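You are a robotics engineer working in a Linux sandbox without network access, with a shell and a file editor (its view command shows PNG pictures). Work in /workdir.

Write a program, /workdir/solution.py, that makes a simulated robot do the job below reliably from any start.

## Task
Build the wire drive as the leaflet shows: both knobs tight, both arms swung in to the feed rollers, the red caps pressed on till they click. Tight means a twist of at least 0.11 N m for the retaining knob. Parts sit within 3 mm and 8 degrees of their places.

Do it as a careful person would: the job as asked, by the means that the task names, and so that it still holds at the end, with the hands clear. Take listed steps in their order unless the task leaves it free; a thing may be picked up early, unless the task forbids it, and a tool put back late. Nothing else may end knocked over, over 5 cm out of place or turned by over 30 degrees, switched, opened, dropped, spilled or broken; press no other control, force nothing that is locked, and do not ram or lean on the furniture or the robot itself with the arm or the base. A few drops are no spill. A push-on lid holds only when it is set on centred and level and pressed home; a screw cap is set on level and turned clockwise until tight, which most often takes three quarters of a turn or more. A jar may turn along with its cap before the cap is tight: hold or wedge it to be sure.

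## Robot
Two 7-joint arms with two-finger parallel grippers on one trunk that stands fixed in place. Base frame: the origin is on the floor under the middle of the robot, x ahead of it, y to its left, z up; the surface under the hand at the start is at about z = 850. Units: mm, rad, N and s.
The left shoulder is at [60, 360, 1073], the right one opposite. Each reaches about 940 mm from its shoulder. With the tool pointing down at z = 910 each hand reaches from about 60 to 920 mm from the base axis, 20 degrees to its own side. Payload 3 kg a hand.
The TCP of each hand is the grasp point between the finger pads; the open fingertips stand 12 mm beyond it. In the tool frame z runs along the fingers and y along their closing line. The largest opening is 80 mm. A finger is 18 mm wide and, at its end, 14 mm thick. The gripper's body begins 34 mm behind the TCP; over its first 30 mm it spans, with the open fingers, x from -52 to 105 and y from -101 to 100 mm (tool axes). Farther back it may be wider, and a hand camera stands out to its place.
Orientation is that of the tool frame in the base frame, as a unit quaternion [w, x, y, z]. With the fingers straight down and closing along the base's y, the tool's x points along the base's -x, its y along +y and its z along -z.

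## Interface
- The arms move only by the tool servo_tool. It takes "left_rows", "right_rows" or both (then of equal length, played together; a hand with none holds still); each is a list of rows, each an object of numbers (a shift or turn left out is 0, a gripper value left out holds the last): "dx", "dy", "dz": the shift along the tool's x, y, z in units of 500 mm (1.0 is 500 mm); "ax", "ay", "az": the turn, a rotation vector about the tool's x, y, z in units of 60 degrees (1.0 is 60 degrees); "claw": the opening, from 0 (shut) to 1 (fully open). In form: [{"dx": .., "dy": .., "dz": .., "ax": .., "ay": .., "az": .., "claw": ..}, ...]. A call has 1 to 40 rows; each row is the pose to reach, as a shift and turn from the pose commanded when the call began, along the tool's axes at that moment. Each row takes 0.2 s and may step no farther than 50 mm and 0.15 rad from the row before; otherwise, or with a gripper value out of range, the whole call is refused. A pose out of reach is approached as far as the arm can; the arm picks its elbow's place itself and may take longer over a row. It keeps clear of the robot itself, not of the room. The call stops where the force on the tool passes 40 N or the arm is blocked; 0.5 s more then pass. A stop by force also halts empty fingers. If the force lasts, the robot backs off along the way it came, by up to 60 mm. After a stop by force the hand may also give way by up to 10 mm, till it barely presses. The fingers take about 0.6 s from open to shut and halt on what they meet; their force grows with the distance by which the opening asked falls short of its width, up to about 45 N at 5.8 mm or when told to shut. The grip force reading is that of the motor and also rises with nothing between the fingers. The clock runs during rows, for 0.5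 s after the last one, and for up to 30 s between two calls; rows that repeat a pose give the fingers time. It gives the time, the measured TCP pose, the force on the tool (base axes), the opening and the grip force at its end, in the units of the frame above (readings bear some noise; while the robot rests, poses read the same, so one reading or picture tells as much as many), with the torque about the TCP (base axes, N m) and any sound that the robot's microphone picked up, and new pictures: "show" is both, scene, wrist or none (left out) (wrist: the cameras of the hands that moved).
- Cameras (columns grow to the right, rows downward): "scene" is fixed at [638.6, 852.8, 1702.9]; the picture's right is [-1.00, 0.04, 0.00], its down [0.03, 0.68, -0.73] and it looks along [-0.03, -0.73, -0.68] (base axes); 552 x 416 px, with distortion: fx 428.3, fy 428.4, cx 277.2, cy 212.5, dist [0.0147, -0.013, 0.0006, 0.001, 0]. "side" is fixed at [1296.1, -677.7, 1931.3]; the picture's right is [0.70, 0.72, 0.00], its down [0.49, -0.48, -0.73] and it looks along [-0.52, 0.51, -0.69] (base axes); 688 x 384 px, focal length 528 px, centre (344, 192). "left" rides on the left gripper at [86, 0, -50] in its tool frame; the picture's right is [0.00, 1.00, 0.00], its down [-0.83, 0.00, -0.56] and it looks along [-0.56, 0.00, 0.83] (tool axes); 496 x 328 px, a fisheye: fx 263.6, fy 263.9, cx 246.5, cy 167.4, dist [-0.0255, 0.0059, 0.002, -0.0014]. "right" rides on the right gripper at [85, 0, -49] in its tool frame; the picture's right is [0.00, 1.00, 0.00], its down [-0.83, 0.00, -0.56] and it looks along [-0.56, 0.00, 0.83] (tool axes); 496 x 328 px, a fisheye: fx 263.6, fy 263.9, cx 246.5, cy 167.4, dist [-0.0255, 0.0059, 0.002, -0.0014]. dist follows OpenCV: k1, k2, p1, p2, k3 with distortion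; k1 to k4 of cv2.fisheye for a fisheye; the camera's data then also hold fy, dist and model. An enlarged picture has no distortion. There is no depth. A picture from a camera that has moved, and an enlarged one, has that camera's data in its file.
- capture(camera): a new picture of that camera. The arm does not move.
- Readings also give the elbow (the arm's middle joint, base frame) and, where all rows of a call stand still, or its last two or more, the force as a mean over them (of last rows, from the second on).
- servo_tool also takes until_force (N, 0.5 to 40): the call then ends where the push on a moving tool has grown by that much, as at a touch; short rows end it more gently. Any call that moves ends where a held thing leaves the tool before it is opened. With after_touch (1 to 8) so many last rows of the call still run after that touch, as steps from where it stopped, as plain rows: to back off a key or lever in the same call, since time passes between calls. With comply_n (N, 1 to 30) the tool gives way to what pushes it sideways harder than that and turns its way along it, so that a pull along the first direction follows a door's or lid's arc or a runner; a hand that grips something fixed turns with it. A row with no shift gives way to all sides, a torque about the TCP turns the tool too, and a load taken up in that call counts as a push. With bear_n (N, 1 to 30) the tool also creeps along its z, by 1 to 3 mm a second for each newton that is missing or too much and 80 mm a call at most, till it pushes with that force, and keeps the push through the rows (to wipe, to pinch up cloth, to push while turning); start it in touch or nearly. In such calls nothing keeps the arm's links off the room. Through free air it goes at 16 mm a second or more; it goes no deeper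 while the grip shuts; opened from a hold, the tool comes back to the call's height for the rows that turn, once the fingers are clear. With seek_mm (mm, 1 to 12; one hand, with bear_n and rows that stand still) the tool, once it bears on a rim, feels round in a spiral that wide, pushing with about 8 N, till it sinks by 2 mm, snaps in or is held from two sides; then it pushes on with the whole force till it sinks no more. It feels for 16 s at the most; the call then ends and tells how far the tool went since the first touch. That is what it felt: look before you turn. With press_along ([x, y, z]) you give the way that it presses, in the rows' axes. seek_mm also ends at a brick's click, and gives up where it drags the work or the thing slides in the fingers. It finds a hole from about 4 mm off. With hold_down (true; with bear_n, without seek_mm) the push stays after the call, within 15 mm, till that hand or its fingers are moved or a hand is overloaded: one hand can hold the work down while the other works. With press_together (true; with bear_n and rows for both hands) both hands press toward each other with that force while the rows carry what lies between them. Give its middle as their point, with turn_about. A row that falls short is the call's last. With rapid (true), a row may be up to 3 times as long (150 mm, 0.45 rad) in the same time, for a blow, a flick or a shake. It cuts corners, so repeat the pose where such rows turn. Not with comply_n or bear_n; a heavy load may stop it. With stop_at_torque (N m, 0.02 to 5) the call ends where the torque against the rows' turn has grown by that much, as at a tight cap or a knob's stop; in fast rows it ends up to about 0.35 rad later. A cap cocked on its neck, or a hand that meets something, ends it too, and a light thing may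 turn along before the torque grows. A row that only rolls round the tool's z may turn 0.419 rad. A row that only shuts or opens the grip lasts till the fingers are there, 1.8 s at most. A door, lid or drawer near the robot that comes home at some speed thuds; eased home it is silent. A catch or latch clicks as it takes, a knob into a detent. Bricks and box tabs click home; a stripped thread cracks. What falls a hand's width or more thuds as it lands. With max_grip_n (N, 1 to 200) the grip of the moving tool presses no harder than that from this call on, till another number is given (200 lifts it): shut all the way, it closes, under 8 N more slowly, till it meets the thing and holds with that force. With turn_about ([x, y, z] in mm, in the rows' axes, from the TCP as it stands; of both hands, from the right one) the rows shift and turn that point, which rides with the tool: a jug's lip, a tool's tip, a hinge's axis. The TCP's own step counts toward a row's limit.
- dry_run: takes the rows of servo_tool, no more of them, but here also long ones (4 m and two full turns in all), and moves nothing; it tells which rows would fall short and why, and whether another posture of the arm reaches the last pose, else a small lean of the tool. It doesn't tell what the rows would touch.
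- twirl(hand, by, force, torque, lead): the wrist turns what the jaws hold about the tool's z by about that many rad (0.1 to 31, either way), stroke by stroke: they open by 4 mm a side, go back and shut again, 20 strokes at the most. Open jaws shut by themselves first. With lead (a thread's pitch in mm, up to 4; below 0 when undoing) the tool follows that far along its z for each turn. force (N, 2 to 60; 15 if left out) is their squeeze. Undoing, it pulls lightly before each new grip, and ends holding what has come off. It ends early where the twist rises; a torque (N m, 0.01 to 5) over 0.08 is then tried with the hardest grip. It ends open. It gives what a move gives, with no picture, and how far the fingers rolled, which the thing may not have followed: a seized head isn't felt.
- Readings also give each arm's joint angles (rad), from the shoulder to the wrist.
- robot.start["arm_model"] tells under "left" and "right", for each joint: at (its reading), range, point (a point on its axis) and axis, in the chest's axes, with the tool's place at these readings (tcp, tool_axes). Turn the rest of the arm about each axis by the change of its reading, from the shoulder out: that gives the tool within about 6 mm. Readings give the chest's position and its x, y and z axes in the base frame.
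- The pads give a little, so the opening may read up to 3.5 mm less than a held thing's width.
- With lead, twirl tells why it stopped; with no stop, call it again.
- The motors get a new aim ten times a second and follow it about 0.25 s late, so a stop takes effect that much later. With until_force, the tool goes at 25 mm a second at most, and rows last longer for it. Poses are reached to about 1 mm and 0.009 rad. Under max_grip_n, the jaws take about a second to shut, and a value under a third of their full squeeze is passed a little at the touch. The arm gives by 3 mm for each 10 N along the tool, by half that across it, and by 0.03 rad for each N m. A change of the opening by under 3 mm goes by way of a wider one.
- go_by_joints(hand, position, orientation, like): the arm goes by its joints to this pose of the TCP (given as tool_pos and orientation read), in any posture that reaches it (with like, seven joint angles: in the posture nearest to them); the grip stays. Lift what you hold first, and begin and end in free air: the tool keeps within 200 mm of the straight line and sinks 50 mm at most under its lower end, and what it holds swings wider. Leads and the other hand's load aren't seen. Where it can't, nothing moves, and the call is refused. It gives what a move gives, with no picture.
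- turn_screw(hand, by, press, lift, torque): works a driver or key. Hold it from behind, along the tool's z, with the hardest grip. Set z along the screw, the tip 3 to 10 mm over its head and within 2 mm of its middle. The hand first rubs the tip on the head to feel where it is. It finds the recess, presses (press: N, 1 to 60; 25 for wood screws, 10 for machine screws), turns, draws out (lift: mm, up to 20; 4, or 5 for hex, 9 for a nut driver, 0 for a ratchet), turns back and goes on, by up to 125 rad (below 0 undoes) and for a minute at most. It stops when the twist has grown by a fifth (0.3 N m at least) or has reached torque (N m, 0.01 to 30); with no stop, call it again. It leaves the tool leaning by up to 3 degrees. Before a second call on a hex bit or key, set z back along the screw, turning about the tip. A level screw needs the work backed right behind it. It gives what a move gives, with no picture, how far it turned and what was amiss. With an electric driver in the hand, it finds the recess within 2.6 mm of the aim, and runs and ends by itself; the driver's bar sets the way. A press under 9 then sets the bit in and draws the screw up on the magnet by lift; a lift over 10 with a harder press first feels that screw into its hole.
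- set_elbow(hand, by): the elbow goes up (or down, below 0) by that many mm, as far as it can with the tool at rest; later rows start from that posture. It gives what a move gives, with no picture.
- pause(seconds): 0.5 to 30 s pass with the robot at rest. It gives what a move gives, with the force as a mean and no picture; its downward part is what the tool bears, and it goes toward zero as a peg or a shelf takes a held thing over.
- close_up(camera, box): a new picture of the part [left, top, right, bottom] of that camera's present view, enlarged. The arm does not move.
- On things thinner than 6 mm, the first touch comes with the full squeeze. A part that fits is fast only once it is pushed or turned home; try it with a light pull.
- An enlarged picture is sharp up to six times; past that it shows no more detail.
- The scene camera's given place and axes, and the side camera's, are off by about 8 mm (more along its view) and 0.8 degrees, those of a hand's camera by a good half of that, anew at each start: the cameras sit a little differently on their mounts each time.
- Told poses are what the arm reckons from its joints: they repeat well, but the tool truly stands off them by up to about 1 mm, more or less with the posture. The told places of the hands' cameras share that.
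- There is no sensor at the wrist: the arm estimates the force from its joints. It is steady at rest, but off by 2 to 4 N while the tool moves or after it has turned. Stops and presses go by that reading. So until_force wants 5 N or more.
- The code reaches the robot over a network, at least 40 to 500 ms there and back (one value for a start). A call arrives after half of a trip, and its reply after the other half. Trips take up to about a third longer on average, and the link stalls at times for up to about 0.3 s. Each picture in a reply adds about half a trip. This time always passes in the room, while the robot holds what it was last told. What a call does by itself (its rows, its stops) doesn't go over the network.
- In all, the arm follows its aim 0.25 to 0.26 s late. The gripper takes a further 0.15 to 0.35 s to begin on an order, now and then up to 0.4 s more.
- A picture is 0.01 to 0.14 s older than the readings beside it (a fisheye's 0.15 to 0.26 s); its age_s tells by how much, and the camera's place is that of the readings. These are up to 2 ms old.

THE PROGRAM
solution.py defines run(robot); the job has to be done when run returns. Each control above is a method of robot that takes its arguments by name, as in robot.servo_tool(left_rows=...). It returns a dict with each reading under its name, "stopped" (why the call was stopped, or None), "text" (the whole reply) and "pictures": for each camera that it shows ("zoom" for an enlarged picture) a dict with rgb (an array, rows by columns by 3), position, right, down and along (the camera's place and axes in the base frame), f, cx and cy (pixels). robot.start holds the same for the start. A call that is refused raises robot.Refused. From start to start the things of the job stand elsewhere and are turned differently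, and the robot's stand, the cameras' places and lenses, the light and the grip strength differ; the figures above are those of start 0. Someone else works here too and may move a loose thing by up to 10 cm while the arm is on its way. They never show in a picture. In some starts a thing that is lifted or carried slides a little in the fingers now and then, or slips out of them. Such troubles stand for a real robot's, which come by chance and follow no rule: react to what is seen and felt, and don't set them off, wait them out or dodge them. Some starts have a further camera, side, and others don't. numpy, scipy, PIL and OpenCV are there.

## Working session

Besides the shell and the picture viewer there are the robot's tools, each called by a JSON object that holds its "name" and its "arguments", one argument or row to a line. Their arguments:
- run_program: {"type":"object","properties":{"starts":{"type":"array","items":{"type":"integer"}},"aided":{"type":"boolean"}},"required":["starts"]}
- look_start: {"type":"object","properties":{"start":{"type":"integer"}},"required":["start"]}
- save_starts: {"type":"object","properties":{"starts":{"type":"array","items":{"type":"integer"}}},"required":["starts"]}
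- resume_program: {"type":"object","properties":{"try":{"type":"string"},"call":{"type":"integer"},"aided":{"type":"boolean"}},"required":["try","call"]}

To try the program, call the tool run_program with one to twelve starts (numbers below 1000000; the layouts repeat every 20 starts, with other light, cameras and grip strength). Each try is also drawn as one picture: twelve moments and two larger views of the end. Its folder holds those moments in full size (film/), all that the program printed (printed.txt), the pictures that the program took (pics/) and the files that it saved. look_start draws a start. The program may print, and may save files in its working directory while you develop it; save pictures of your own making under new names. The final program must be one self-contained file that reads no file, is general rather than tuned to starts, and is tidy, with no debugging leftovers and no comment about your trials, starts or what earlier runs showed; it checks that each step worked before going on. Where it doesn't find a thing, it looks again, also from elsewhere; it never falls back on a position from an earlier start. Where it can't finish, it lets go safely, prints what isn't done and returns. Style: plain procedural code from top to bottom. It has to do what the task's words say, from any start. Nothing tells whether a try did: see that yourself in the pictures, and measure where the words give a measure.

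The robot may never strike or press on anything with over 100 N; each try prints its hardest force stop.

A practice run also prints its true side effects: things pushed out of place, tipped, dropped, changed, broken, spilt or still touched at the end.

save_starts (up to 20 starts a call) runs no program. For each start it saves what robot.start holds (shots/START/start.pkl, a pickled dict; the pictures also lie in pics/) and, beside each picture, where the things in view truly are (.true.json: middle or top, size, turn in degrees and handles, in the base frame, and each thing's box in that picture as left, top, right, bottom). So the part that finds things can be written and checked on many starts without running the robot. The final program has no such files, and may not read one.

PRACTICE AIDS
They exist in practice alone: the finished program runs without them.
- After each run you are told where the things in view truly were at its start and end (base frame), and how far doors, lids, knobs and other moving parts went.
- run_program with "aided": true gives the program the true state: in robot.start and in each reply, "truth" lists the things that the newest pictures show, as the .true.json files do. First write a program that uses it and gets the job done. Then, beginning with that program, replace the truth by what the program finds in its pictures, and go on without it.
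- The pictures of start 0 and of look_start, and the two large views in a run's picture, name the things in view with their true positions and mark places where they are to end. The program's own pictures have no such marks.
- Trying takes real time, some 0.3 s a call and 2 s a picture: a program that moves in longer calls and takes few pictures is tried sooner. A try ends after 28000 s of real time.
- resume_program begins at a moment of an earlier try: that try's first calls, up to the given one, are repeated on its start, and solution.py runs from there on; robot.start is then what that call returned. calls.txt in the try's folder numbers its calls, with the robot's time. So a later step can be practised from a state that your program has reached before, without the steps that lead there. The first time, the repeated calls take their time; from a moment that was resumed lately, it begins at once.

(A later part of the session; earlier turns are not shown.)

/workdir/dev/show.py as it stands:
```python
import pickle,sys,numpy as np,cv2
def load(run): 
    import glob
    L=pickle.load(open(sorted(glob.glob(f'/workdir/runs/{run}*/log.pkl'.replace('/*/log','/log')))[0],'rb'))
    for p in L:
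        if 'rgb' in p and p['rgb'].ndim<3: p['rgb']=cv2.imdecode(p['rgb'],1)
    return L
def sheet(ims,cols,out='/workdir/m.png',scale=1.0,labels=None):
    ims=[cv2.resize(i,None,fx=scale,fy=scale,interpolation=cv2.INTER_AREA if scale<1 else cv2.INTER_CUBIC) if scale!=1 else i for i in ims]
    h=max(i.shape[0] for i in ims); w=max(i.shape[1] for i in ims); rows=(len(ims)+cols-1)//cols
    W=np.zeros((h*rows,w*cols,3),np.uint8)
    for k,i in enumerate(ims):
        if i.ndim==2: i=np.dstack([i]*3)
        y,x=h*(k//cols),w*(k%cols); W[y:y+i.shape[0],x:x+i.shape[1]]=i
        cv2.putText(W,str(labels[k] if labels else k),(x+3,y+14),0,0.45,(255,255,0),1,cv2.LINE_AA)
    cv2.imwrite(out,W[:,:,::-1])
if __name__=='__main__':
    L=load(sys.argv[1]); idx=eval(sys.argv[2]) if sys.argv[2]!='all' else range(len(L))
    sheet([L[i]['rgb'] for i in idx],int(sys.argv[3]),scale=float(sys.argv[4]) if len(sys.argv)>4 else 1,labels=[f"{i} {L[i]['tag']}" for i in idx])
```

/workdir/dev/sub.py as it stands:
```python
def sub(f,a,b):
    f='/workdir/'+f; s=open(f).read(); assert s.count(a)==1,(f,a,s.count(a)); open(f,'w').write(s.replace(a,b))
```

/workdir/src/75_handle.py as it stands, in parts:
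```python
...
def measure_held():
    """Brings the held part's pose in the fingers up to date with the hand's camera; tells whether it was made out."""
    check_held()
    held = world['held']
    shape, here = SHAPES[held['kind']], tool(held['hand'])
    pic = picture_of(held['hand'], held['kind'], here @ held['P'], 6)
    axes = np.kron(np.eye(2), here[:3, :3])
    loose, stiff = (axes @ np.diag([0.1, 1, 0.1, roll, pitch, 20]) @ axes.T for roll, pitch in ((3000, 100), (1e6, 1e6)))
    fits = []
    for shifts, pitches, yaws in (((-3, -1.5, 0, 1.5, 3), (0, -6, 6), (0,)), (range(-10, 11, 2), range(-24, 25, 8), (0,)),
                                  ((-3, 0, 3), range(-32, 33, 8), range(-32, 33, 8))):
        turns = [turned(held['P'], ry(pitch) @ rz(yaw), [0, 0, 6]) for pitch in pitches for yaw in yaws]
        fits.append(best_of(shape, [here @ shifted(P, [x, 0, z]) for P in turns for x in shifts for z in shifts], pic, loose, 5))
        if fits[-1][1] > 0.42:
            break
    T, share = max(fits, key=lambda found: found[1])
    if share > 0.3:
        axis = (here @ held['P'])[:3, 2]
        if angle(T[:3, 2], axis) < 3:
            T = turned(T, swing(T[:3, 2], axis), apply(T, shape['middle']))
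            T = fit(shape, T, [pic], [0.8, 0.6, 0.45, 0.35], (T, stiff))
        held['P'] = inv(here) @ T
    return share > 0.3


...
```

```bash
cd /workdir && cat src/80_install.py src/90_run.py; cat dev/hooks.py dev/t_full.py dev/build.py
```

```text
# ---------------------------------------------------------------- putting parts on

KNOB_TORQUE = 0.18
THREAD_PITCH = 1.25


def fitted_solids():
    return [solid for part in world['fitted'] for solid in solids_of(part)]


def measure_site(hand, site):
    """Brings the housing's pose up to date from a wide and a close picture of a site, taken past the held part."""
    H, held = world['housing'], world['held']
    top = seat_of(site)[:3, 3] + [0, 0, site['rise']]
    in_hand = moved(SHAPES[held['kind']]['solids'], tool(hand) @ held['P'])
    wide = zoom(hand, top, 75)
    wide['screens'] += in_hand + fitted_solids()
    weight = np.diag([0.3, 0.3, 1e4, 1e8, 1e8, 1e5])
    for shifts in (0,), (-3, 0, 3), (-9, -6, -3, 0, 3, 6, 9):
        starts = [shifted(H, [x, y, 0]) for x in shifts for y in shifts]
        T = max((fit(HOUSING, T, [wide], [2.5, 2, 1.5, 1, 0.7, 0.7], (T, weight)) for T in starts), key=lambda T: merit(HOUSING, T, [wide], 0.8))
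        if rate(HOUSING, T, [wide], 0.8)[0] > 0.4:
            break
    if rate(HOUSING, T, [wide], 0.8)[0] < 0.25:
        raise Trouble('the housing is not where it was')
    move_housing(T)
    close = zoom(hand, seat_of(site)[:3, 3] + [0, 0, site['rise'] - 7], 27)
    close['screens'] += in_hand + [solid for part in world['fitted'] if norm(part['T'][:2, 3] - top[:2]) > 12 for solid in solids_of(part)]
    starts = [shifted(T, [x, y, 0]) for x in (-1.2, 0, 1.2) for y in (-1.2, 0, 1.2)]
    T, share = best_of(site['marks'], starts, close, np.diag([0.3, 0.3, 1e4, 1e8, 1e8, 1e8]), 5)
    if share > 0.25:
        move_housing(T)


def put_on(site):
    """Brings the held part to the top of its pin; gives False if it does not lie right in the fingers for that."""
    held, kind = world['held'], site['kind']
    hand = held['hand']
    for arrived in False, True:
        straight = angle(held['P'][:3, 2], [0, 0, -1]) < (3 if kind == 'knob' else 10) and (kind != 'knob' or abs(held['P'][0, 3]) < 2.5)
        seat = way_on(hand, site, held['P'], held['width']) if straight else None
        if seat is None:
            return False
        (go if arrived else travel)(hand, shifted(world['housing'] @ seat @ inv(held['P']), [0, 0, site['rise'] + 30]))
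        if not measure_held():
            return False
    measure_site(hand, site)
    world['placed'][site['name']], bot['heard'] = seat, ''
    goal = world['housing'] @ seat @ inv(held['P'])
    settle(hand, shifted(goal, [0, 0, site['rise'] + 3]))
    if kind == 'knob' and not feel(hand, shifted(goal, [0, 0, site['rise'] - 7]), 6, speed=12):
        raise Trouble('the knob did not meet its stud')
    check_held()
    return True


def on_pin(hand, site):
    """Pictures a part that should be on its pin, at any height; gives its pose, or None."""
    kind, rise = site['kind'], site['rise']
    T = world['housing'] @ world['placed'][site['name']]
    pic = picture_of(hand, kind, shifted(T, [0, 0, rise / 2]), rise / 2 + 5)
    pic['screens'] += fitted_solids() + [solid for solid in moved(HOUSING['solids'], world['housing']) if solid[0]]
    fits = []
    for heights, turns in ((0, 1.5) if kind != 'knob' else range(10), (0,)), (np.arange(0, rise + 1, 1.5), range(-30, 31, 6) if kind == 'arm' else (0,)):
        starts = [shifted(T, [x, y, z]) @ frame(axes=rz(turn)) for z in heights for turn in turns
                  for x, y in ((0, 0), (1.5, 0), (-1.5, 0), (0, 1.5), (0, -1.5))]
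        fits.append(best_of(SHAPES[kind], starts, pic, np.diag([0.3, 0.3, 0.02, 1e5, 1e5, 20]), 6))
        if fits[-1][1] > 0.42:
            break
    found, share = max(fits, key=lambda found: found[1])
    return found if share > 0.3 and (kind == 'arm' or colour_share(kind, found, [pic]) > 0.3) else None


def look_at_site(site):
    """The part on a site's pin, seen from where a hand is or else from other sides; None if it is not there."""
    point = seat_of(site)[:3, 3] + [0, 0, 10]
    hand = min(SIDE, key=lambda hand: norm(tool(hand)[:3, 3] - point))
    for turn in [None] * (norm(tool(hand)[:3, 3] - point) < 100) + [-45, -135, 45]:
        if turn is not None:
            hand = hands_for(point)[0]
            aim_at(hand, point, 170, turn, 12)
        T = on_pin(hand, site)
        if T is not None:
            return dict(kind=site['kind'], T=T, merit=np.inf)


def height_of(T, site):
    return T[2, 3] - seat_of(site)[2, 3]


def is_home(part, site):
    askew = 0 if is_round(site['kind']) else wrap(heading(part['T'][:3, 0]) - heading(seat_of(site)[:3, 0]), SHAPES[site['kind']]['period'])
    return height_of(part['T'], site) < 2 and abs(askew) < 4 and (site['kind'] not in ('knob', 'cap') or site['pin'] in world['fast'])


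def push_down(hand, site):
    """Lowers the held part to its seat, feeling for the bore if it meets the rim."""
    held = world['held']
    for push in 7, 12, 0, 12, 0, 14:
        if push:
            feel(hand, shifted(tool(hand), [0, 0, -height_of(tool(hand) @ held['P'], site) - 0.7 * push]), push)
        else:
            play(hand, [tool(hand)] * 2, bear_n=10, seek_mm=3)
        check_held()
        if height_of(tool(hand) @ held['P'], site) > 2 and push:
            measure_held()
        if height_of(tool(hand) @ held['P'], site) < 2:
            return
    raise Trouble(f'the {site["name"]} does not go on')


def swing_in(hand, site):
    """Turns the held arm about its post until its roller meets the feed roller."""
    now = tool(hand) @ world['held']['P']
    home = heading(seat_of(site)[:3, 0]) - 1.2 * np.sign(site['seat'][1, 3])
    goal = turned(shifted(tool(hand), [0, 0, 0.4]), rz(wrap(home - heading(now[:3, 0]))), now[:3, 3])
    play(hand, path(hand, goal, 20) + [goal])
    world['placed'][site['name']] = site['seat']


def press_home(hand, site):
    """Presses the held cap until it clicks."""
    for push in 0, 10, 16, 24, 32:
        if push:
            feel(hand, shifted(tool(hand), [0, 0, -2 - 0.65 * push]), push, speed=12)
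        if 'snap' in bot['heard'] or 'click' in bot['heard']:
            return world['fast'].add(site['pin'])
    raise Trouble('the cap does not click')


def tighten(hand, site):
    """Turns the held knob down its stud until it has resisted twice in a row."""
    above, world['held'], stops = world['held']['P'][2, 3], None, 0
    for by in 10, 14, 14, 8, 8, 8, 8:
        reply = call('twirl', hand=hand, by=by, force=25, torque=KNOB_TORQUE, lead=THREAD_PITCH)
        stops = stops + 1 if 'twist' in str(reply['stopped']) else 0
        knob = on_pin(hand, site)
        if knob is None or height_of(knob, site) > site['rise'] - 0.6:
            break
        if stops > 1 and height_of(knob, site) < 2:
            world['fast'].add(site['pin'])
            return go(hand, backed(tool(hand), 40), 70)
        settle(hand, frame(knob[:3, 3] + [0, 0, above], tool(hand)[:3, :3]))
    raise Trouble(f'the {site["name"]} is not down tight yet')


def work_home(site):
    """Takes the part that is held on its pin the rest of the way, and lets go."""
    hand = world['held']['hand']
    if site['kind'] == 'knob':
        return tighten(hand, site)
    push_down(hand, site)
    if site['kind'] == 'arm':
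        swing_in(hand, site)
    if site['kind'] == 'cap':
        press_home(hand, site)
    let_go(6)


# ---------------------------------------------------------------- the job

def recover(site):
    """After trouble: lays down what is still held, draws the hand back and looks at what lies there now."""
    hand = min(SIDE, key=lambda hand: tool(hand)[2, 3])
    point, held = tool(hand)[:3, 3], world['held']
    if is_held():
        world['placed'].pop(site['name'], None)
        make_for(held['hand'], shifted(tool(held['hand']), [0, 0, 45]), 50)
        measure_held()
        put_down()
    else:
        world['held'] = None
        if held:
            grip(held['hand'], max(held['width'], gap(held['hand'])) + 6, 4)
        make_for(hand, backed(tool(hand), 40), 60)
    T, H = find_housing(), world['housing']
    if norm(T[:2, 3] - H[:2, 3]) > 4 or angle(T[:3, 0], H[:3, 0]) > 1.5:
        move_housing(frame([*T[:2, 3], H[2, 3]], T[:3, :3]))
    if site['name'] not in world['placed']:
        look_around(point)
        if missing(site['kind']):
            survey([site['kind']])


def advance(site):
    """Looks how a site stands and does the next thing for it; tells whether its part is home."""
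    part = look_at_site(site) if site['name'] in world['placed'] else None
    if is_home(part, site) if part else site['pin'] in world['fast']:
        world['fitted'].append(dict(kind=site['kind'], T=seat_of(site), merit=np.inf))
        world['loose'] = [other for other in world['loose'] if not clash(world['fitted'][-1], other)]
        return True
    if part and height_of(part['T'], site) < site['rise'] - 0.6:
        take_hold(part, site, plan_pick(part, site))
        work_home(site)
        return False
    if world['placed'].pop(site['name'], None) is not None and not part:
        look_around(seat_of(site)[:3, 3])
    part = part or find_part(site)
    plan = plan_pick(part, site)
    if plan or not make_room(part):
        pick(part, site, plan)
        if put_on(site):
            work_home(site)
        else:
            put_down()
    return False


def fit_part(site):
    """Works at a site, as often as it takes, until its part is seen to be home."""
    shaken = False
    for _ in range(20):
        try:
            if shaken:
                recover(site)
                shaken = False
            if advance(site):
                return
        except Trouble as trouble:
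            print(f'{site["name"]}: {trouble}')
            shaken = world['held'] is not None or not shaken
    raise Trouble(f'the {site["name"]} could not be fitted')


def run(robot):
    connect(robot)
    try:
        get_bearings()
        survey(list(COUNT))
        for site in SITES:
            fit_part(site)
        del world['fitted'][-4:]
        for site in SITES[-4:]:  # the arms may have swung out as the caps went on
            fit_part(site)
        print('The wire drive is built.')
    except Trouble as trouble:
        print(f'Stopped: {trouble}. Not done:', ', '.join(site['name'] for site in SITES[len(world['fitted']):]))
    with contextlib.suppress(Trouble):
        if world['held']:
            hand = world['held']['hand']
            feel(hand, shifted(tool(hand), [0, 0, table_level() - tool(hand)[2, 3]]), 6)
            let_go(8)
    for hand in SIDE:
        with contextlib.suppress(Trouble):
            park(hand)
# ---- development hooks (not part of the final program)
import pickle, time, traceback, resource
LOG=[]; TRUTH=[]; T0=time.time()
np.set_printoptions(precision=2,suppress=True,linewidth=200)
_call=call
def call(name,**k):
    bot['calls']=bot.get('calls',0)+1
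    r=_call(name,**k)
    bot['truth']=r.get('truth')
    return r
def logged(p,hand):
    q=dict(p,tag=bot.get('tag',''),truth=bot['truth'],hand=hand,gap=gap(hand),call=bot['calls'])
    q['rgb']=cv2.imencode('.jpg',p['rgb'],[cv2.IMWRITE_JPEG_QUALITY,97,cv2.IMWRITE_JPEG_SAMPLING_FACTOR,cv2.IMWRITE_JPEG_SAMPLING_FACTOR_444])[1].ravel()
    LOG.append(q); p['log']=q; return p
_zoom=zoom
def zoom(hand,point,radius): return logged(_zoom(hand,point,radius),hand)
_mosaic=mosaic
def mosaic(hand,point,radius):
    p=_mosaic(hand,point,radius); del LOG[-4:]; p.pop('log'); return logged(p,hand)
def save(**more):
    pickle.dump(LOG+[dict(things=TRUTH,start=bot['robot'].start,mount=bot['mount'],world=world,calls=bot['calls'],reading={k:v for k,v in bot['reading'].items() if k!='pictures'},tag='end',**more)],open('log.pkl','wb'))
def restore(robot):
    import base64
    S=pickle.loads(base64.b64decode(STATE)); first=robot.start
    robot.start=dict(S['start'],**{k:v for k,v in first.items() if k not in('pictures',)})
    bot.update(robot=robot,reading=first if 'left_tool_pos' in first else S['reading'],lens=S['start']['pictures'],mount=S['mount'],calls=S['calls'],truth=None,heard=''); world.update(S['world'])
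# ---- development wrapper: traces the steps into trace.txt and keeps snapshots for resuming
import copy
SNAP={}; TR=open('trace.txt','w')
def say(*a):
    print(f"[{bot.get('calls',0):4d} {bot['reading'].get('time_s',0):5.0f}s]",*a,file=TR,flush=True)
def rel(p): return np.round(np.asarray(p)-world['housing'][:3,3],1)
def pose_s(T):
    return f"{np.round(T[:3,3],1)} tilt {angle(T[:3,2],[0,0,1]):.0f} yaw {heading(T[:3,0]):.0f}"
def traced(name,after=None,tag=None):
    f=globals()[name]
    def g(*a,**k):
        old=bot.get('tag',''); bot['tag']=tag or name; t0=time.process_time(); n0=len(LOG)
        try: r=f(*a,**k)
        except Trouble as e:
            say(f'   {name} TROUBLE: {e}',f'pics {n0}..{len(LOG)-1}'); raise
        finally: bot['tag']=old
        dt=time.process_time()-t0
        if after: say(f'   {name}:',after(r,*a,**k),(f'cpu {dt:.0f}s' if dt>4 else '')+(f' #{n0}..{len(LOG)-1}' if len(LOG)>n0+1 else f' #{n0}' if len(LOG)>n0 else ''))
        return r
    globals()[name]=g
_best_of=best_of
def best_of(shape,starts,pic,weight,count=4):
    T,share=_best_of(shape,starts,pic,weight,count); bot['share']=share
    pic['log']['fit']=([k for k in SHAPES if SHAPES[k] is shape]+[s['name']+' marks' for s in SITES if s['marks'] is shape])[0],T; return T,share
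_move_housing=move_housing
def move_housing(T):
    if bot.get('tag')=='measure_site':
        bot['hmove'].append(np.round(apply(T,bot['site']['seat'][:3,3])[:2],2)); LOG[-1].setdefault('fit',('housing',T))
    else: say('   HOUSING MOVED',pose_s(T))
    _move_housing(T)
_measure_site=measure_site
def measure_site(hand,site):
    bot['hmove']=[np.round(seat_of(site)[:2,3],2)]; bot['site']=site; _measure_site(hand,site)
_play=play
def play(hand,poses,opening=None,**o):
    r=_play(hand,poses,opening,**o)
    if ('until_force' in o or 'bear_n' in o or r['stopped']) and (r['stopped'] or bot.get('tag')!='take_hold'):
        h=world['held']
        say('      play',*o.values(),'->',np.round(tool(hand)[:3,3],1),'aim z',np.round(poses[-1][2,3],1),'F',np.round(force(hand),1),'part',np.round((tool(hand)@h['P'])[:3,3],2) if h else '',
            '|',str(r['stopped']).replace('the force on the tool changed by as much','force').split('): ')[-1][:60])
    return r
_call2=call
def call(name,**k):
    r=_call2(name,**k)
    if name=='twirl': say('      twirl',k['by'],'->',np.round(tool(k['hand'])[:3,3],1),str(r['stopped'])[:40],[l for l in r['text'].splitlines() if 'roll' in l][:1])
    if any('leant' in l for l in r['text'].splitlines()): say('      LEANT',[l for l in r['text'].splitlines() if 'leant' in l])
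    if any(l.startswith('heard') for l in r['text'].splitlines()): say('      HEARD',[l for l in r['text'].splitlines() if l.startswith('heard')])
    return r
def loose_s(): return '; '.join(f"{p['kind']} {rel(middle_of(p)).round().astype(int)} t{angle(p['T'][:3,2],[0,0,1]):.0f} m{p['merit']:.0f}" for p in world['loose'])
traced('find_housing',lambda r,*a:pose_s(r))
traced('calibrate',lambda r,h,*a:h+' '+str(np.round(world['housing'][:3,3],2))+f" yaw {heading(world['housing'][:3,0]):.2f}")
traced('survey',lambda r,*a:f"{len(world['boards'])} boards; "+loose_s())
traced('look_around',lambda r,*a:loose_s())
def _ins(r,part,site):
    if r: LOG[-1]['fit']=LOG[-2]['fit']=(r['kind'],r['T'])
    return 'None' if r is None else pose_s(r['T'])+f" share {r['share']:.2f} moved {norm(middle_of(r)-middle_of(part)):.1f}"
traced('inspect',_ins)
traced('plan_pick',lambda r,part,site:r and f"{r[0]} lean {angle((part['T']@r[1])[:3,2],[0,0,-1]):.0f} yaw {heading(-(part['T']@r[1])[:3,0]):.0f} width {r[2]} open {r[3]} inhand tilt {angle(inv(r[1])[:3,2],[0,0,-1]):.0f}")
traced('take_hold',lambda r,*a:f"gap {gap(world['held']['hand'])} share {bot['share']:.2f} P {np.round(world['held']['P'][:3,3],1)} axis {np.round(world['held']['P'][:3,2],2)}")
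traced('measure_held',lambda r:f"share {bot['share']:.2f} P {np.round(world['held']['P'][:3,3],2)} axis {np.round(world['held']['P'][:3,2],2)}")
traced('measure_site',lambda r,*a:f"share {bot['share']:.2f} seat {' '.join(map(str,bot['hmove']))}")
traced('on_pin',lambda r,h,s:f"share {bot['share']:.2f} "+('None' if r is None else f"at {np.round(r[:2,3],2)} height {height_of(r,s):.2f} yaw {heading(r[:3,0]):.1f}"))
traced('plan_drop',lambda r,h,s,P,w:f"at {rel(r[:3,3]).round()} lean {angle(r[:3,2],[0,0,-1]):.0f} part tilt {angle((r@P)[:3,2],[0,0,1]):.0f}")
traced('put_down',lambda r,*a:'')
traced('make_room',lambda r,p:r)
traced('put_on',None)
_unwind=unwind
def unwind(hand,goal):
    say('      UNWIND',hand,joints(hand),np.round(tool(hand)[:3,3]),'->',np.round(goal[:3,3])); _unwind(hand,goal)
_make_for=make_for
def make_for(hand,goal,*a,**k):
    r=_make_for(hand,goal,*a,**k)
    if not r: say('      SHORT',hand,joints(hand),np.round(tool(hand)[:3,3]),'->',np.round(goal[:3,3]),[l[-110:] for l in bot['reading']['text'].splitlines() if 'out of reach' in l])
    return r
traced('work_home',None)
traced('recover',lambda r,s:'')
_fit_part=fit_part
def fit_part(site):
    if 'STATE' in globals() and [s['name'] for s in SITES].index(site['name'])<len(world['fitted']): return
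    SNAP.setdefault(site['name'],copy.deepcopy(dict(world=world,mount=bot['mount'],calls=bot['calls'],reading={k:v for k,v in bot['reading'].items() if k!='pictures'})))
    say('==',site['name']); save(snap=SNAP); _fit_part(site)
_run=run
def run(robot):
    try:
        if 'STATE' in globals():
            restore(robot); g=globals(); g['connect']=g['get_bearings']=lambda *a:None
            keep=g['survey']
            def once(*a): g['survey']=keep
            g['survey']=once
        _run(robot)
    except Exception:
        traceback.print_exc(); say(traceback.format_exc())
    say('end; real',round(time.time()-T0),'cpu',round(time.process_time()),'rss MB',resource.getrusage(resource.RUSAGE_SELF).ru_maxrss//1024)
    save(snap=SNAP)
import sys,glob,pickle,base64,numpy as np
args=[a for a in sys.argv[1:] if not a.startswith('@')]
parts=sorted(glob.glob('/workdir/src/[0-9]*.py'))+['/workdir/dev/'+a for a in args]
s='\n\n\n'.join(open(p).read().strip() for p in parts)+'\n'
for a in sys.argv[1:]:
    if a.startswith('@'):
        run,_,name=a[1:].partition(':'); S=pickle.load(open(glob.glob(f'/workdir/runs/{run}/log.pkl')[0],'rb'))[-1]; S.pop('things'); S.update(S.pop('snap')[name])
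        S['start']={'arm_model':S['start']['arm_model'],'pictures':{h:dict(S['start']['pictures'][h],rgb=np.zeros((328,496,0))) for h in('left','right')}}
        s+=f"STATE={base64.b64encode(pickle.dumps(S))!r}\n"; print('calls',S['calls'])
compile(s,'solution.py','exec'); open('/workdir/solution.py','w').write(s); print(len(s.splitlines()),'lines')
```

```bash
cd /workdir && export OMP_NUM_THREADS=1 OPENBLAS_NUM_THREADS=1; cat dev/plan2.py dev/plan3.py dev/lib.py dev/see.py; ls runs | tail -20; (time python3 dev/plan2.py 028_start117 028_start118) 2>&1 | tail -40
```

```text
# every heading of the parts that are not round, at several spots: does the plan end on the pins?
exec(open('/workdir/dev/plan.py').read().split('def one')[0])
def one(run):
    L=load(run+'/'); E=L[-1]; out=f'== {run}\n'
    class R: start=E['start']
    for name in 'inlet guide','first arm','second arm','middle guide':
        S=E['snap'][name]; site=[s for s in SITES if s['name']==name][0]; kind=site['kind']
        for y in -330,330:
            row=[]
            for yaw in range(0,360 if kind!='middle guide' else 180,30):
                bot.update(robot=R,reading=dict(S['reading'])); world.update(S['world']); world.update(held=None,failed=[],loose=[]); t0=time.time()
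                part=dict(kind=kind,T=frame(apply(world['housing'],[20,y,-34]),rz(yaw)),merit=99); world['loose'].append(part); o=''
                try:
                  for n in range(4):
                    plan=plan_pick(part,site)
                    if plan is None: raise Trouble('no grip')
                    hand,G,width,opening=plan; g=part['T']@G; forget(part); bot['reading'][hand+'_tool_pos']=g[:3,3]; o+=hand[0]
                    P=inv(G); seat=way_on(hand,site,P,width) if angle(P[:3,2],[0,0,-1])<3 else None
                    if seat is not None: break
                    T=plan_drop(hand,site,P,width)@P
                    part=dict(kind=kind,T=settle_flat(kind,T),merit=99); world['loose'].append(part)
                except Trouble as e: o+=f'!{e}'
                row.append(o+(f'({time.time()-t0:.0f})' if len(o)>1 else ''))
            out+=f'{name:13}{y:5} '+' '.join(row)+'\n'
    return out
from multiprocessing import Pool
for o in Pool(2).imap(one,sys.argv[1:]): print(o,end='',flush=True)
# random places and rests: does the plan end on the pins?
exec(open('/workdir/dev/plan.py').read().split('def one')[0])
def one(job):
    run,seed=job; rng=np.random.default_rng(seed); E=load(run+'/')[-1]; out=''; n_ok=0
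    class R: start=E['start']
    for _ in range(int(sys.argv[1])):
        site=SITES[rng.integers(len(SITES))]; kind=site['kind']; S=E['snap'][site['name']]; sh=SHAPES[kind]
        bot.update(robot=R,reading=dict(S['reading'])); world.update(S['world']); world.update(held=None,failed=[],loose=[]); t0=time.time()
        while True:
            rests=[r for r in sh['rests'] if min(abs(r['axes'][0][2,2]-v) for v in (-1,0,1))<0.01]; A=rests[rng.integers(len(rests))]['axes'][0]
            xy=np.array([rng.uniform(-240,170),rng.uniform(-540,540)]); T=frame(apply(world['bench'],[*xy,0]),rz(rng.uniform(0,360))@A)
            inside=max((BOARD_SIZE[:2]/2-np.abs(apply(inv(B),T[:3,3])[:2])).min() for B in world['boards'])
            T=shifted(T,[0,0,table_level()+16*(inside>0)-lowest(sh['solids'],T)])
            if distance(obstacles(),apply(shifted(T,[0,0,1]),sh['edges'][:,:3])).min()>0.5 and (inside>25 or inside<0): break
        part=dict(kind=kind,T=T,merit=99); world['loose'].append(part); o=f"{run} {site['name']:13} at {xy.round()} {'board' if inside>0 else 'table'} up {T[2,:3].round(1)} yaw {heading(T[:3,0]):.0f}"; ok=False
        try:
          for n in range(5):
            plan=plan_pick(part,site)
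            if plan is None: raise Trouble('no grip')
            hand,G,width,opening=plan; g=part['T']@G; forget(part); bot['reading'][hand+'_tool_pos']=g[:3,3]; o+=f" | {hand[0]} lean{angle(g[:3,2],[0,0,-1]):.0f}"
            P=inv(G); seat=way_on(hand,site,P,width) if angle(P[:3,2],[0,0,-1])<3 else None
            if seat is not None: ok=True; break
            T=plan_drop(hand,site,P,width)@P; o+=f" ->t{angle(T[:3,2],[0,0,1]):.0f}"
            part=dict(kind=kind,T=settle_flat(kind,T),merit=99); world['loose'].append(part)
        except Trouble as e: o+=f' !{e}'
        n_ok+=ok
        if not ok or n>2 or time.time()-t0>25: out+=o+f" {'ok' if ok else 'FAIL'} {time.time()-t0:.0f}s\n"
    return out+f'{run}: {n_ok} ok\n'
from multiprocessing import Pool
for o in Pool(2).imap(one,[(r,i) for i,r in enumerate(sys.argv[2:])]): print(o,end='',flush=True)
import sys,glob,pickle,time
import numpy as np, cv2
from scipy.spatial.transform import Rotation
from scipy.optimize import least_squares
from scipy import ndimage
for _f in sorted(glob.glob('/workdir/src/[0-9]*.py')): exec(compile(open(_f).read(),_f,'exec'))
sys.path.insert(0,'/workdir/dev')
from show import load,sheet
def mkpic(p,delta=np.eye(4)):
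    M=Rotation.from_matrix(np.array([p['right'],p['down'],p['along']]).T).as_matrix()
    told=frame(p['position'],M)
    return dict(rgb=p['rgb'],told=told,cam=told@delta,f=p['f'],mid=np.array([p['cx'],p['cy']])-0.5,cache={},screens=[],hand=p.get('hand'))
def draw(pic,items,reach=0.5,scale=1,edges='edges'):
    im=cv2.resize(pic['rgb'],None,fx=scale,fy=scale,interpolation=cv2.INTER_CUBIC) if scale!=1 else pic['rgb'].copy()
    for shape,T in items:
        pts,across,miss,good,w=match(shape,T,pic,reach,edges)
        for u,g in zip(project(pic,pts)[0],good):
            u=(u+.5)*scale-.5
            cv2.circle(im,(int(round(u[0]*8)),int(round(u[1]*8))),8,(0,255,0) if g>.5 else (255,0,255),-1,cv2.LINE_AA,3)
    return im
# usage: see.py RUN 'indices or tag' cols [scale]
exec(open('/workdir/dev/lib.py').read())
L=load(sys.argv[1]+'/'); a=sys.argv[2]
idx=[i for i,p in enumerate(L) if p['tag']==a] or list(eval(a))
ims=[]
for i in idx:
    p=L[i]
    f=p.get('fit'); im=draw(p,[({**SHAPES,'housing':HOUSING,**{s['name']+' marks':s['marks'] for s in SITES}}[f[0]],f[1])]) if f and '-r' not in sys.argv else p['rgb']
    ims.append(cv2.resize(im,(496,496),interpolation=cv2.INTER_AREA) if im.shape[0]>496 and '-b' not in sys.argv else im)
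sheet(ims,int(sys.argv[3]),scale=float(sys.argv[4]) if len(sys.argv)>4 and sys.argv[4][0]!='-' else 1,labels=[f"{i} {L[i]['tag']}" for i in idx])
020_start30
020_start33
020_start34
020_start35
021_start27
022_start30
023_start28
024_start30
025_start24
026_start27
027_start27
028_start104
028_start107
028_start116
028_start117
028_start118
028_start119
028_start120
028_start24
028_start27
== 028_start117
inlet guide   -330 r rr(1) rr(1) r r r r r r r r r
inlet guide    330 l l l l ll(1) ll(1) l l l l l l
first arm     -330 r r r r r r r r r r r r
first arm      330 l l l l l l l l l l l l
second arm    -330 r r r r r r r r r r r r
second arm     330 l l l l l l l l l l l l
middle guide  -330 r r r r r r
middle guide   330 l l l l l l
== 028_start118
inlet guide   -330 r rl(1) rl(1) r r r r r r r r r
inlet guide    330 l l l l ll(1) ll(1) l l l l l l
first arm     -330 r r r r r r r r r r r r
first arm      330 l l l l l l l l l l l l
second arm    -330 r r r r r r r r r r r r
second arm     330 lr(10) lr(10) lr(10) lr(9) lr(10) lr(9) lr(10) lr(10) lr(10) lr(11) lr(10) lr(10)
middle guide  -330 r r r r r r
middle guide   330 l l l l l l

real	2m15.798s
user	2m35.566s
sys	0m0.385s
```

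```bash
cd /workdir && ls -lt dev | head -12; cat $(ls -t dev/*.py | head -1); grep -n -B3 -A12 "#147" runs/028_start107/trace.txt | cut -c1-200
```

```text
total 204
-rw-r--r-- 1 agent agent  128 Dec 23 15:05 sub.py
-rw-r--r-- 1 agent agent 5889 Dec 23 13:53 t_full.py
-rw-r--r-- 1 agent agent 2314 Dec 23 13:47 plan3.py
-rw-r--r-- 1 agent agent 1076 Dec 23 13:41 room.py
-rw-r--r-- 1 agent agent  455 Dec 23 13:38 t_room.py
-rw-r--r-- 1 agent agent 1782 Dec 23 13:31 t_post.py
-rw-r--r-- 1 agent agent 1709 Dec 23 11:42 plan2.py
-rw-r--r-- 1 agent agent 3276 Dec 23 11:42 tri.py
-rw-r--r-- 1 agent agent  602 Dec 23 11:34 miss3.py
-rw-r--r-- 1 agent agent  879 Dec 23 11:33 miss2.py
-rw-r--r-- 1 agent agent 1083 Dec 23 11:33 miss.py
def sub(f,a,b):
    f='/workdir/'+f; s=open(f).read(); assert s.count(a)==1,(f,a,s.count(a)); open(f,'w').write(s.replace(a,b))
134-[ 546  1142s]    inspect: [735.7 297.1 865.7] tilt 0 yaw 169 share 0.53 moved 2.8  #144..145
135-[ 546  1142s]    plan_pick: left lean 0 yaw -41 width 22 open 36 inhand tilt 0 
136-[ 554  1155s]    take_hold: gap 21.1 share 0.69 P [ 0.  0. 22.] axis [ 0.  0. -1.]  #146
137:[ 556  1157s]    measure_held: share 0.12 P [ 0.  0. 22.] axis [ 0.  0. -1.]  #147
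138-[ 560  1165s]    measure_held: share 0.12 P [ 0.  0. 22.] axis [ 0.  0. -1.]  #148
139-[ 562  1168s]    measure_held: share 0.12 P [ 0.  0. 22.] axis [ 0.  0. -1.]  #149
140-[ 564  1168s]    measure_site: share 0.04 seat [654.08  98.34] [653.39  97.82]  #150..151
141-[ 568  1177s]       play 7 -> [653.6  97.9 951.7] aim z 916.8 F [ 1.7  0.  -0.3] part [653.48  97.85 929.7 ] | force as was asked; the commanded pose now lies on the row's
142-[ 569  1179s]       play 12 -> [653.6  98.  951.7] aim z 913.3 F [ 0.5 -0.7 -0.9] part [653.58  97.94 929.7 ] | force as was asked; the commanded pose now lies on the row's
143-[ 570  1187s]       play 10 3 -> [657.3 102.3 929.9] aim z 951.7 F [-0.8 -0.6  0.5] part [656.97 101.73 907.91] | it sank and bears again, or is held from two sides; the comm
144-[ 571  1188s]       play 12 -> [657.3 102.3 929.9] aim z 913.3 F [ 0.6 -0.4  0.4] part [656.97 101.73 907.91] | force as was asked; the commanded pose now lies on the row's
145-[ 572  1193s]       play 10 3 -> [657.3 102.3 929.7] aim z 929.9 F [-0.5 -0.2  1.3] part [656.91 101.76 907.71] | it sank and bears again, or is held from two sides; the comm
146-[ 573  1195s]       play 14 -> [657.4 102.3 929.7] aim z 911.9 F [0.6 0.  0.3] part [657.01 101.76 907.71] | force as was asked; the commanded pose now lies on the row's
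147-[ 573  1195s]    work_home TROUBLE: the first arm does not go on pics 152..151
148-[ 575  1197s]    measure_held: share 0.12 P [ 0.  0. 22.] axis [ 0.  0. -1.]  #152
149-[ 575  1197s]    plan_drop: at [ 81. 226. -12.] lean 0 part tilt 0 
```

```bash
cd /workdir && python3 - <<'E'
import re,glob,collections
import numpy as np
D=collections.defaultdict(list)
for f in glob.glob('runs/02[08]_*/trace.txt')+glob.glob('runs/018_*/trace.txt'):
    k=None
    for l in open(f):
        m=re.search(r'== (.*)',l)
        if m: k=m.group(1).replace('first ','').replace('second ','')
        m=re.search(r'measure_held: share ([\d.]+)',l)
        if m: D[k].append(float(m.group(1)))
for k,v in D.items(): print(k,len(v),np.round(np.sort(v)[:16],2),np.median(v))
E
```

```text
inlet guide 220 [0.43 0.44 0.58 0.65 0.66 0.66 0.66 0.66 0.67 0.67 0.67 0.67 0.68 0.68
 0.68 0.68] 0.755
middle guide 87 [0.67 0.69 0.71 0.71 0.73 0.74 0.75 0.76 0.76 0.77 0.78 0.78 0.79 0.79
 0.79 0.79] 0.82
pinion 74 [0.54 0.55 0.55 0.55 0.55 0.55 0.55 0.56 0.56 0.56 0.56 0.57 0.57 0.57
 0.57 0.57] 0.6
gear 157 [0.54 0.59 0.6  0.61 0.62 0.62 0.62 0.63 0.63 0.64 0.64 0.64 0.64 0.65
 0.65 0.65] 0.74
roller 143 [0.6  0.62 0.66 0.68 0.69 0.7  0.7  0.7  0.7  0.71 0.71 0.71 0.71 0.71
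 0.71 0.71] 0.76
knob 162 [0.13 0.13 0.13 0.13 0.44 0.48 0.49 0.5  0.5  0.5  0.5  0.51 0.51 0.52
 0.52 0.52] 0.6
arm 169 [0.1  0.1  0.1  0.11 0.11 0.12 0.12 0.12 0.12 0.12 0.12 0.12 0.12 0.12
 0.12 0.12] 0.57
cap 150 [0.64 0.64 0.65 0.65 0.66 0.66 0.66 0.66 0.66 0.66 0.66 0.66 0.66 0.66
 0.66 0.67] 0.72
```

```bash
cd /workdir && python3 - <<'E'
exec(open('dev/sub.py').read())
sub('src/75_handle.py',"    if share > 0.3:\n        axis","    if share > 0.36:\n        axis")
sub('src/75_handle.py',"    return share > 0.3\n","    return share > 0.36\n")
E
grep -h -c . runs/028_*/printed.txt; grep "TROUBLE" runs/0{18,20,28}_*/trace.txt | sed -e 's/pics.*//' | awk -F'TROUBLE:' '{split($1,a,"/"); print a[2], $2}' | sort | uniq -c | sort -k2,2 | head -70; python3 dev/build.py hooks.py t_full.py
```

```text
20
4
4
1
3
5
2
20
4
      1 018_start11  the left hand did not get there: stopped in row 3 (left hand): the arm was blocked; the commanded pose is now the measured one 
      1 018_start11  the left hand did not get there: stopped in row 5 (left hand): the arm was blocked; the commanded pose is now the measured one 
      1 018_start11  the right hand did not get there: stopped in row 7 (right hand): the held thing left the tool; the commanded pose is now the measured one 
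      2 018_start11  the fingers met something on their way to the inlet guide 
      1 018_start12  the arm is no longer where it was 
      1 018_start6  the knob is no longer where it was 
      1 020_start24  the gear is no longer where it was 
     19 020_start24  there is no way to grip the gear 
      1 020_start25  the right hand did not get there: stopped in row 6 (right hand): the held thing left the tool; the commanded pose is now the measured one 
     20 020_start27  the left hand did not get there: it fell short 
      4 020_start28  the right hand did not get there: it fell short 
      1 020_start30  the left hand did not get there: stopped in row 10 (left hand): the held thing left the tool; the commanded pose is now the measured one 
      1 020_start30  the right hand did not get there: stopped in row 5 (right hand): the arm was blocked (forearm on something outside); the commanded pose is now the measured one 
      2 020_start30  the right hand did not get there: it fell short 
      1 020_start34  the gear is no longer where it was 
     19 028_start104  there is no way to grip the knob 
      1 028_start107  the middle guide is no longer where it was 
      2 028_start107  the first arm does not go on 
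      1 028_start116  stopped in row 12 (left hand): the held thing left the tool; the commanded pose is now the measured one 
      1 028_start116  the second arm does not go on 
      1 028_start118  the inlet guide is no longer where it was 
      1 028_start118  the second knob is not down tight yet 
      1 028_start119  the arm is no longer where it was 
      1 028_start119  the first arm does not go on 
      1 028_start119  the second arm does not go on 
      2 028_start119  the housing is not where it was 
      1 028_start120  stopped in row 6 (left hand): the held thing left the tool; the commanded pose is now the measured one 
     19 028_start24  there is no way to grip the knob 
      1 028_start27  the middle guide does not go on 
      1 028_start27  the second arm does not go on 
      2 028_start27  the hand met something as it put the arm down 
2087 lines
```

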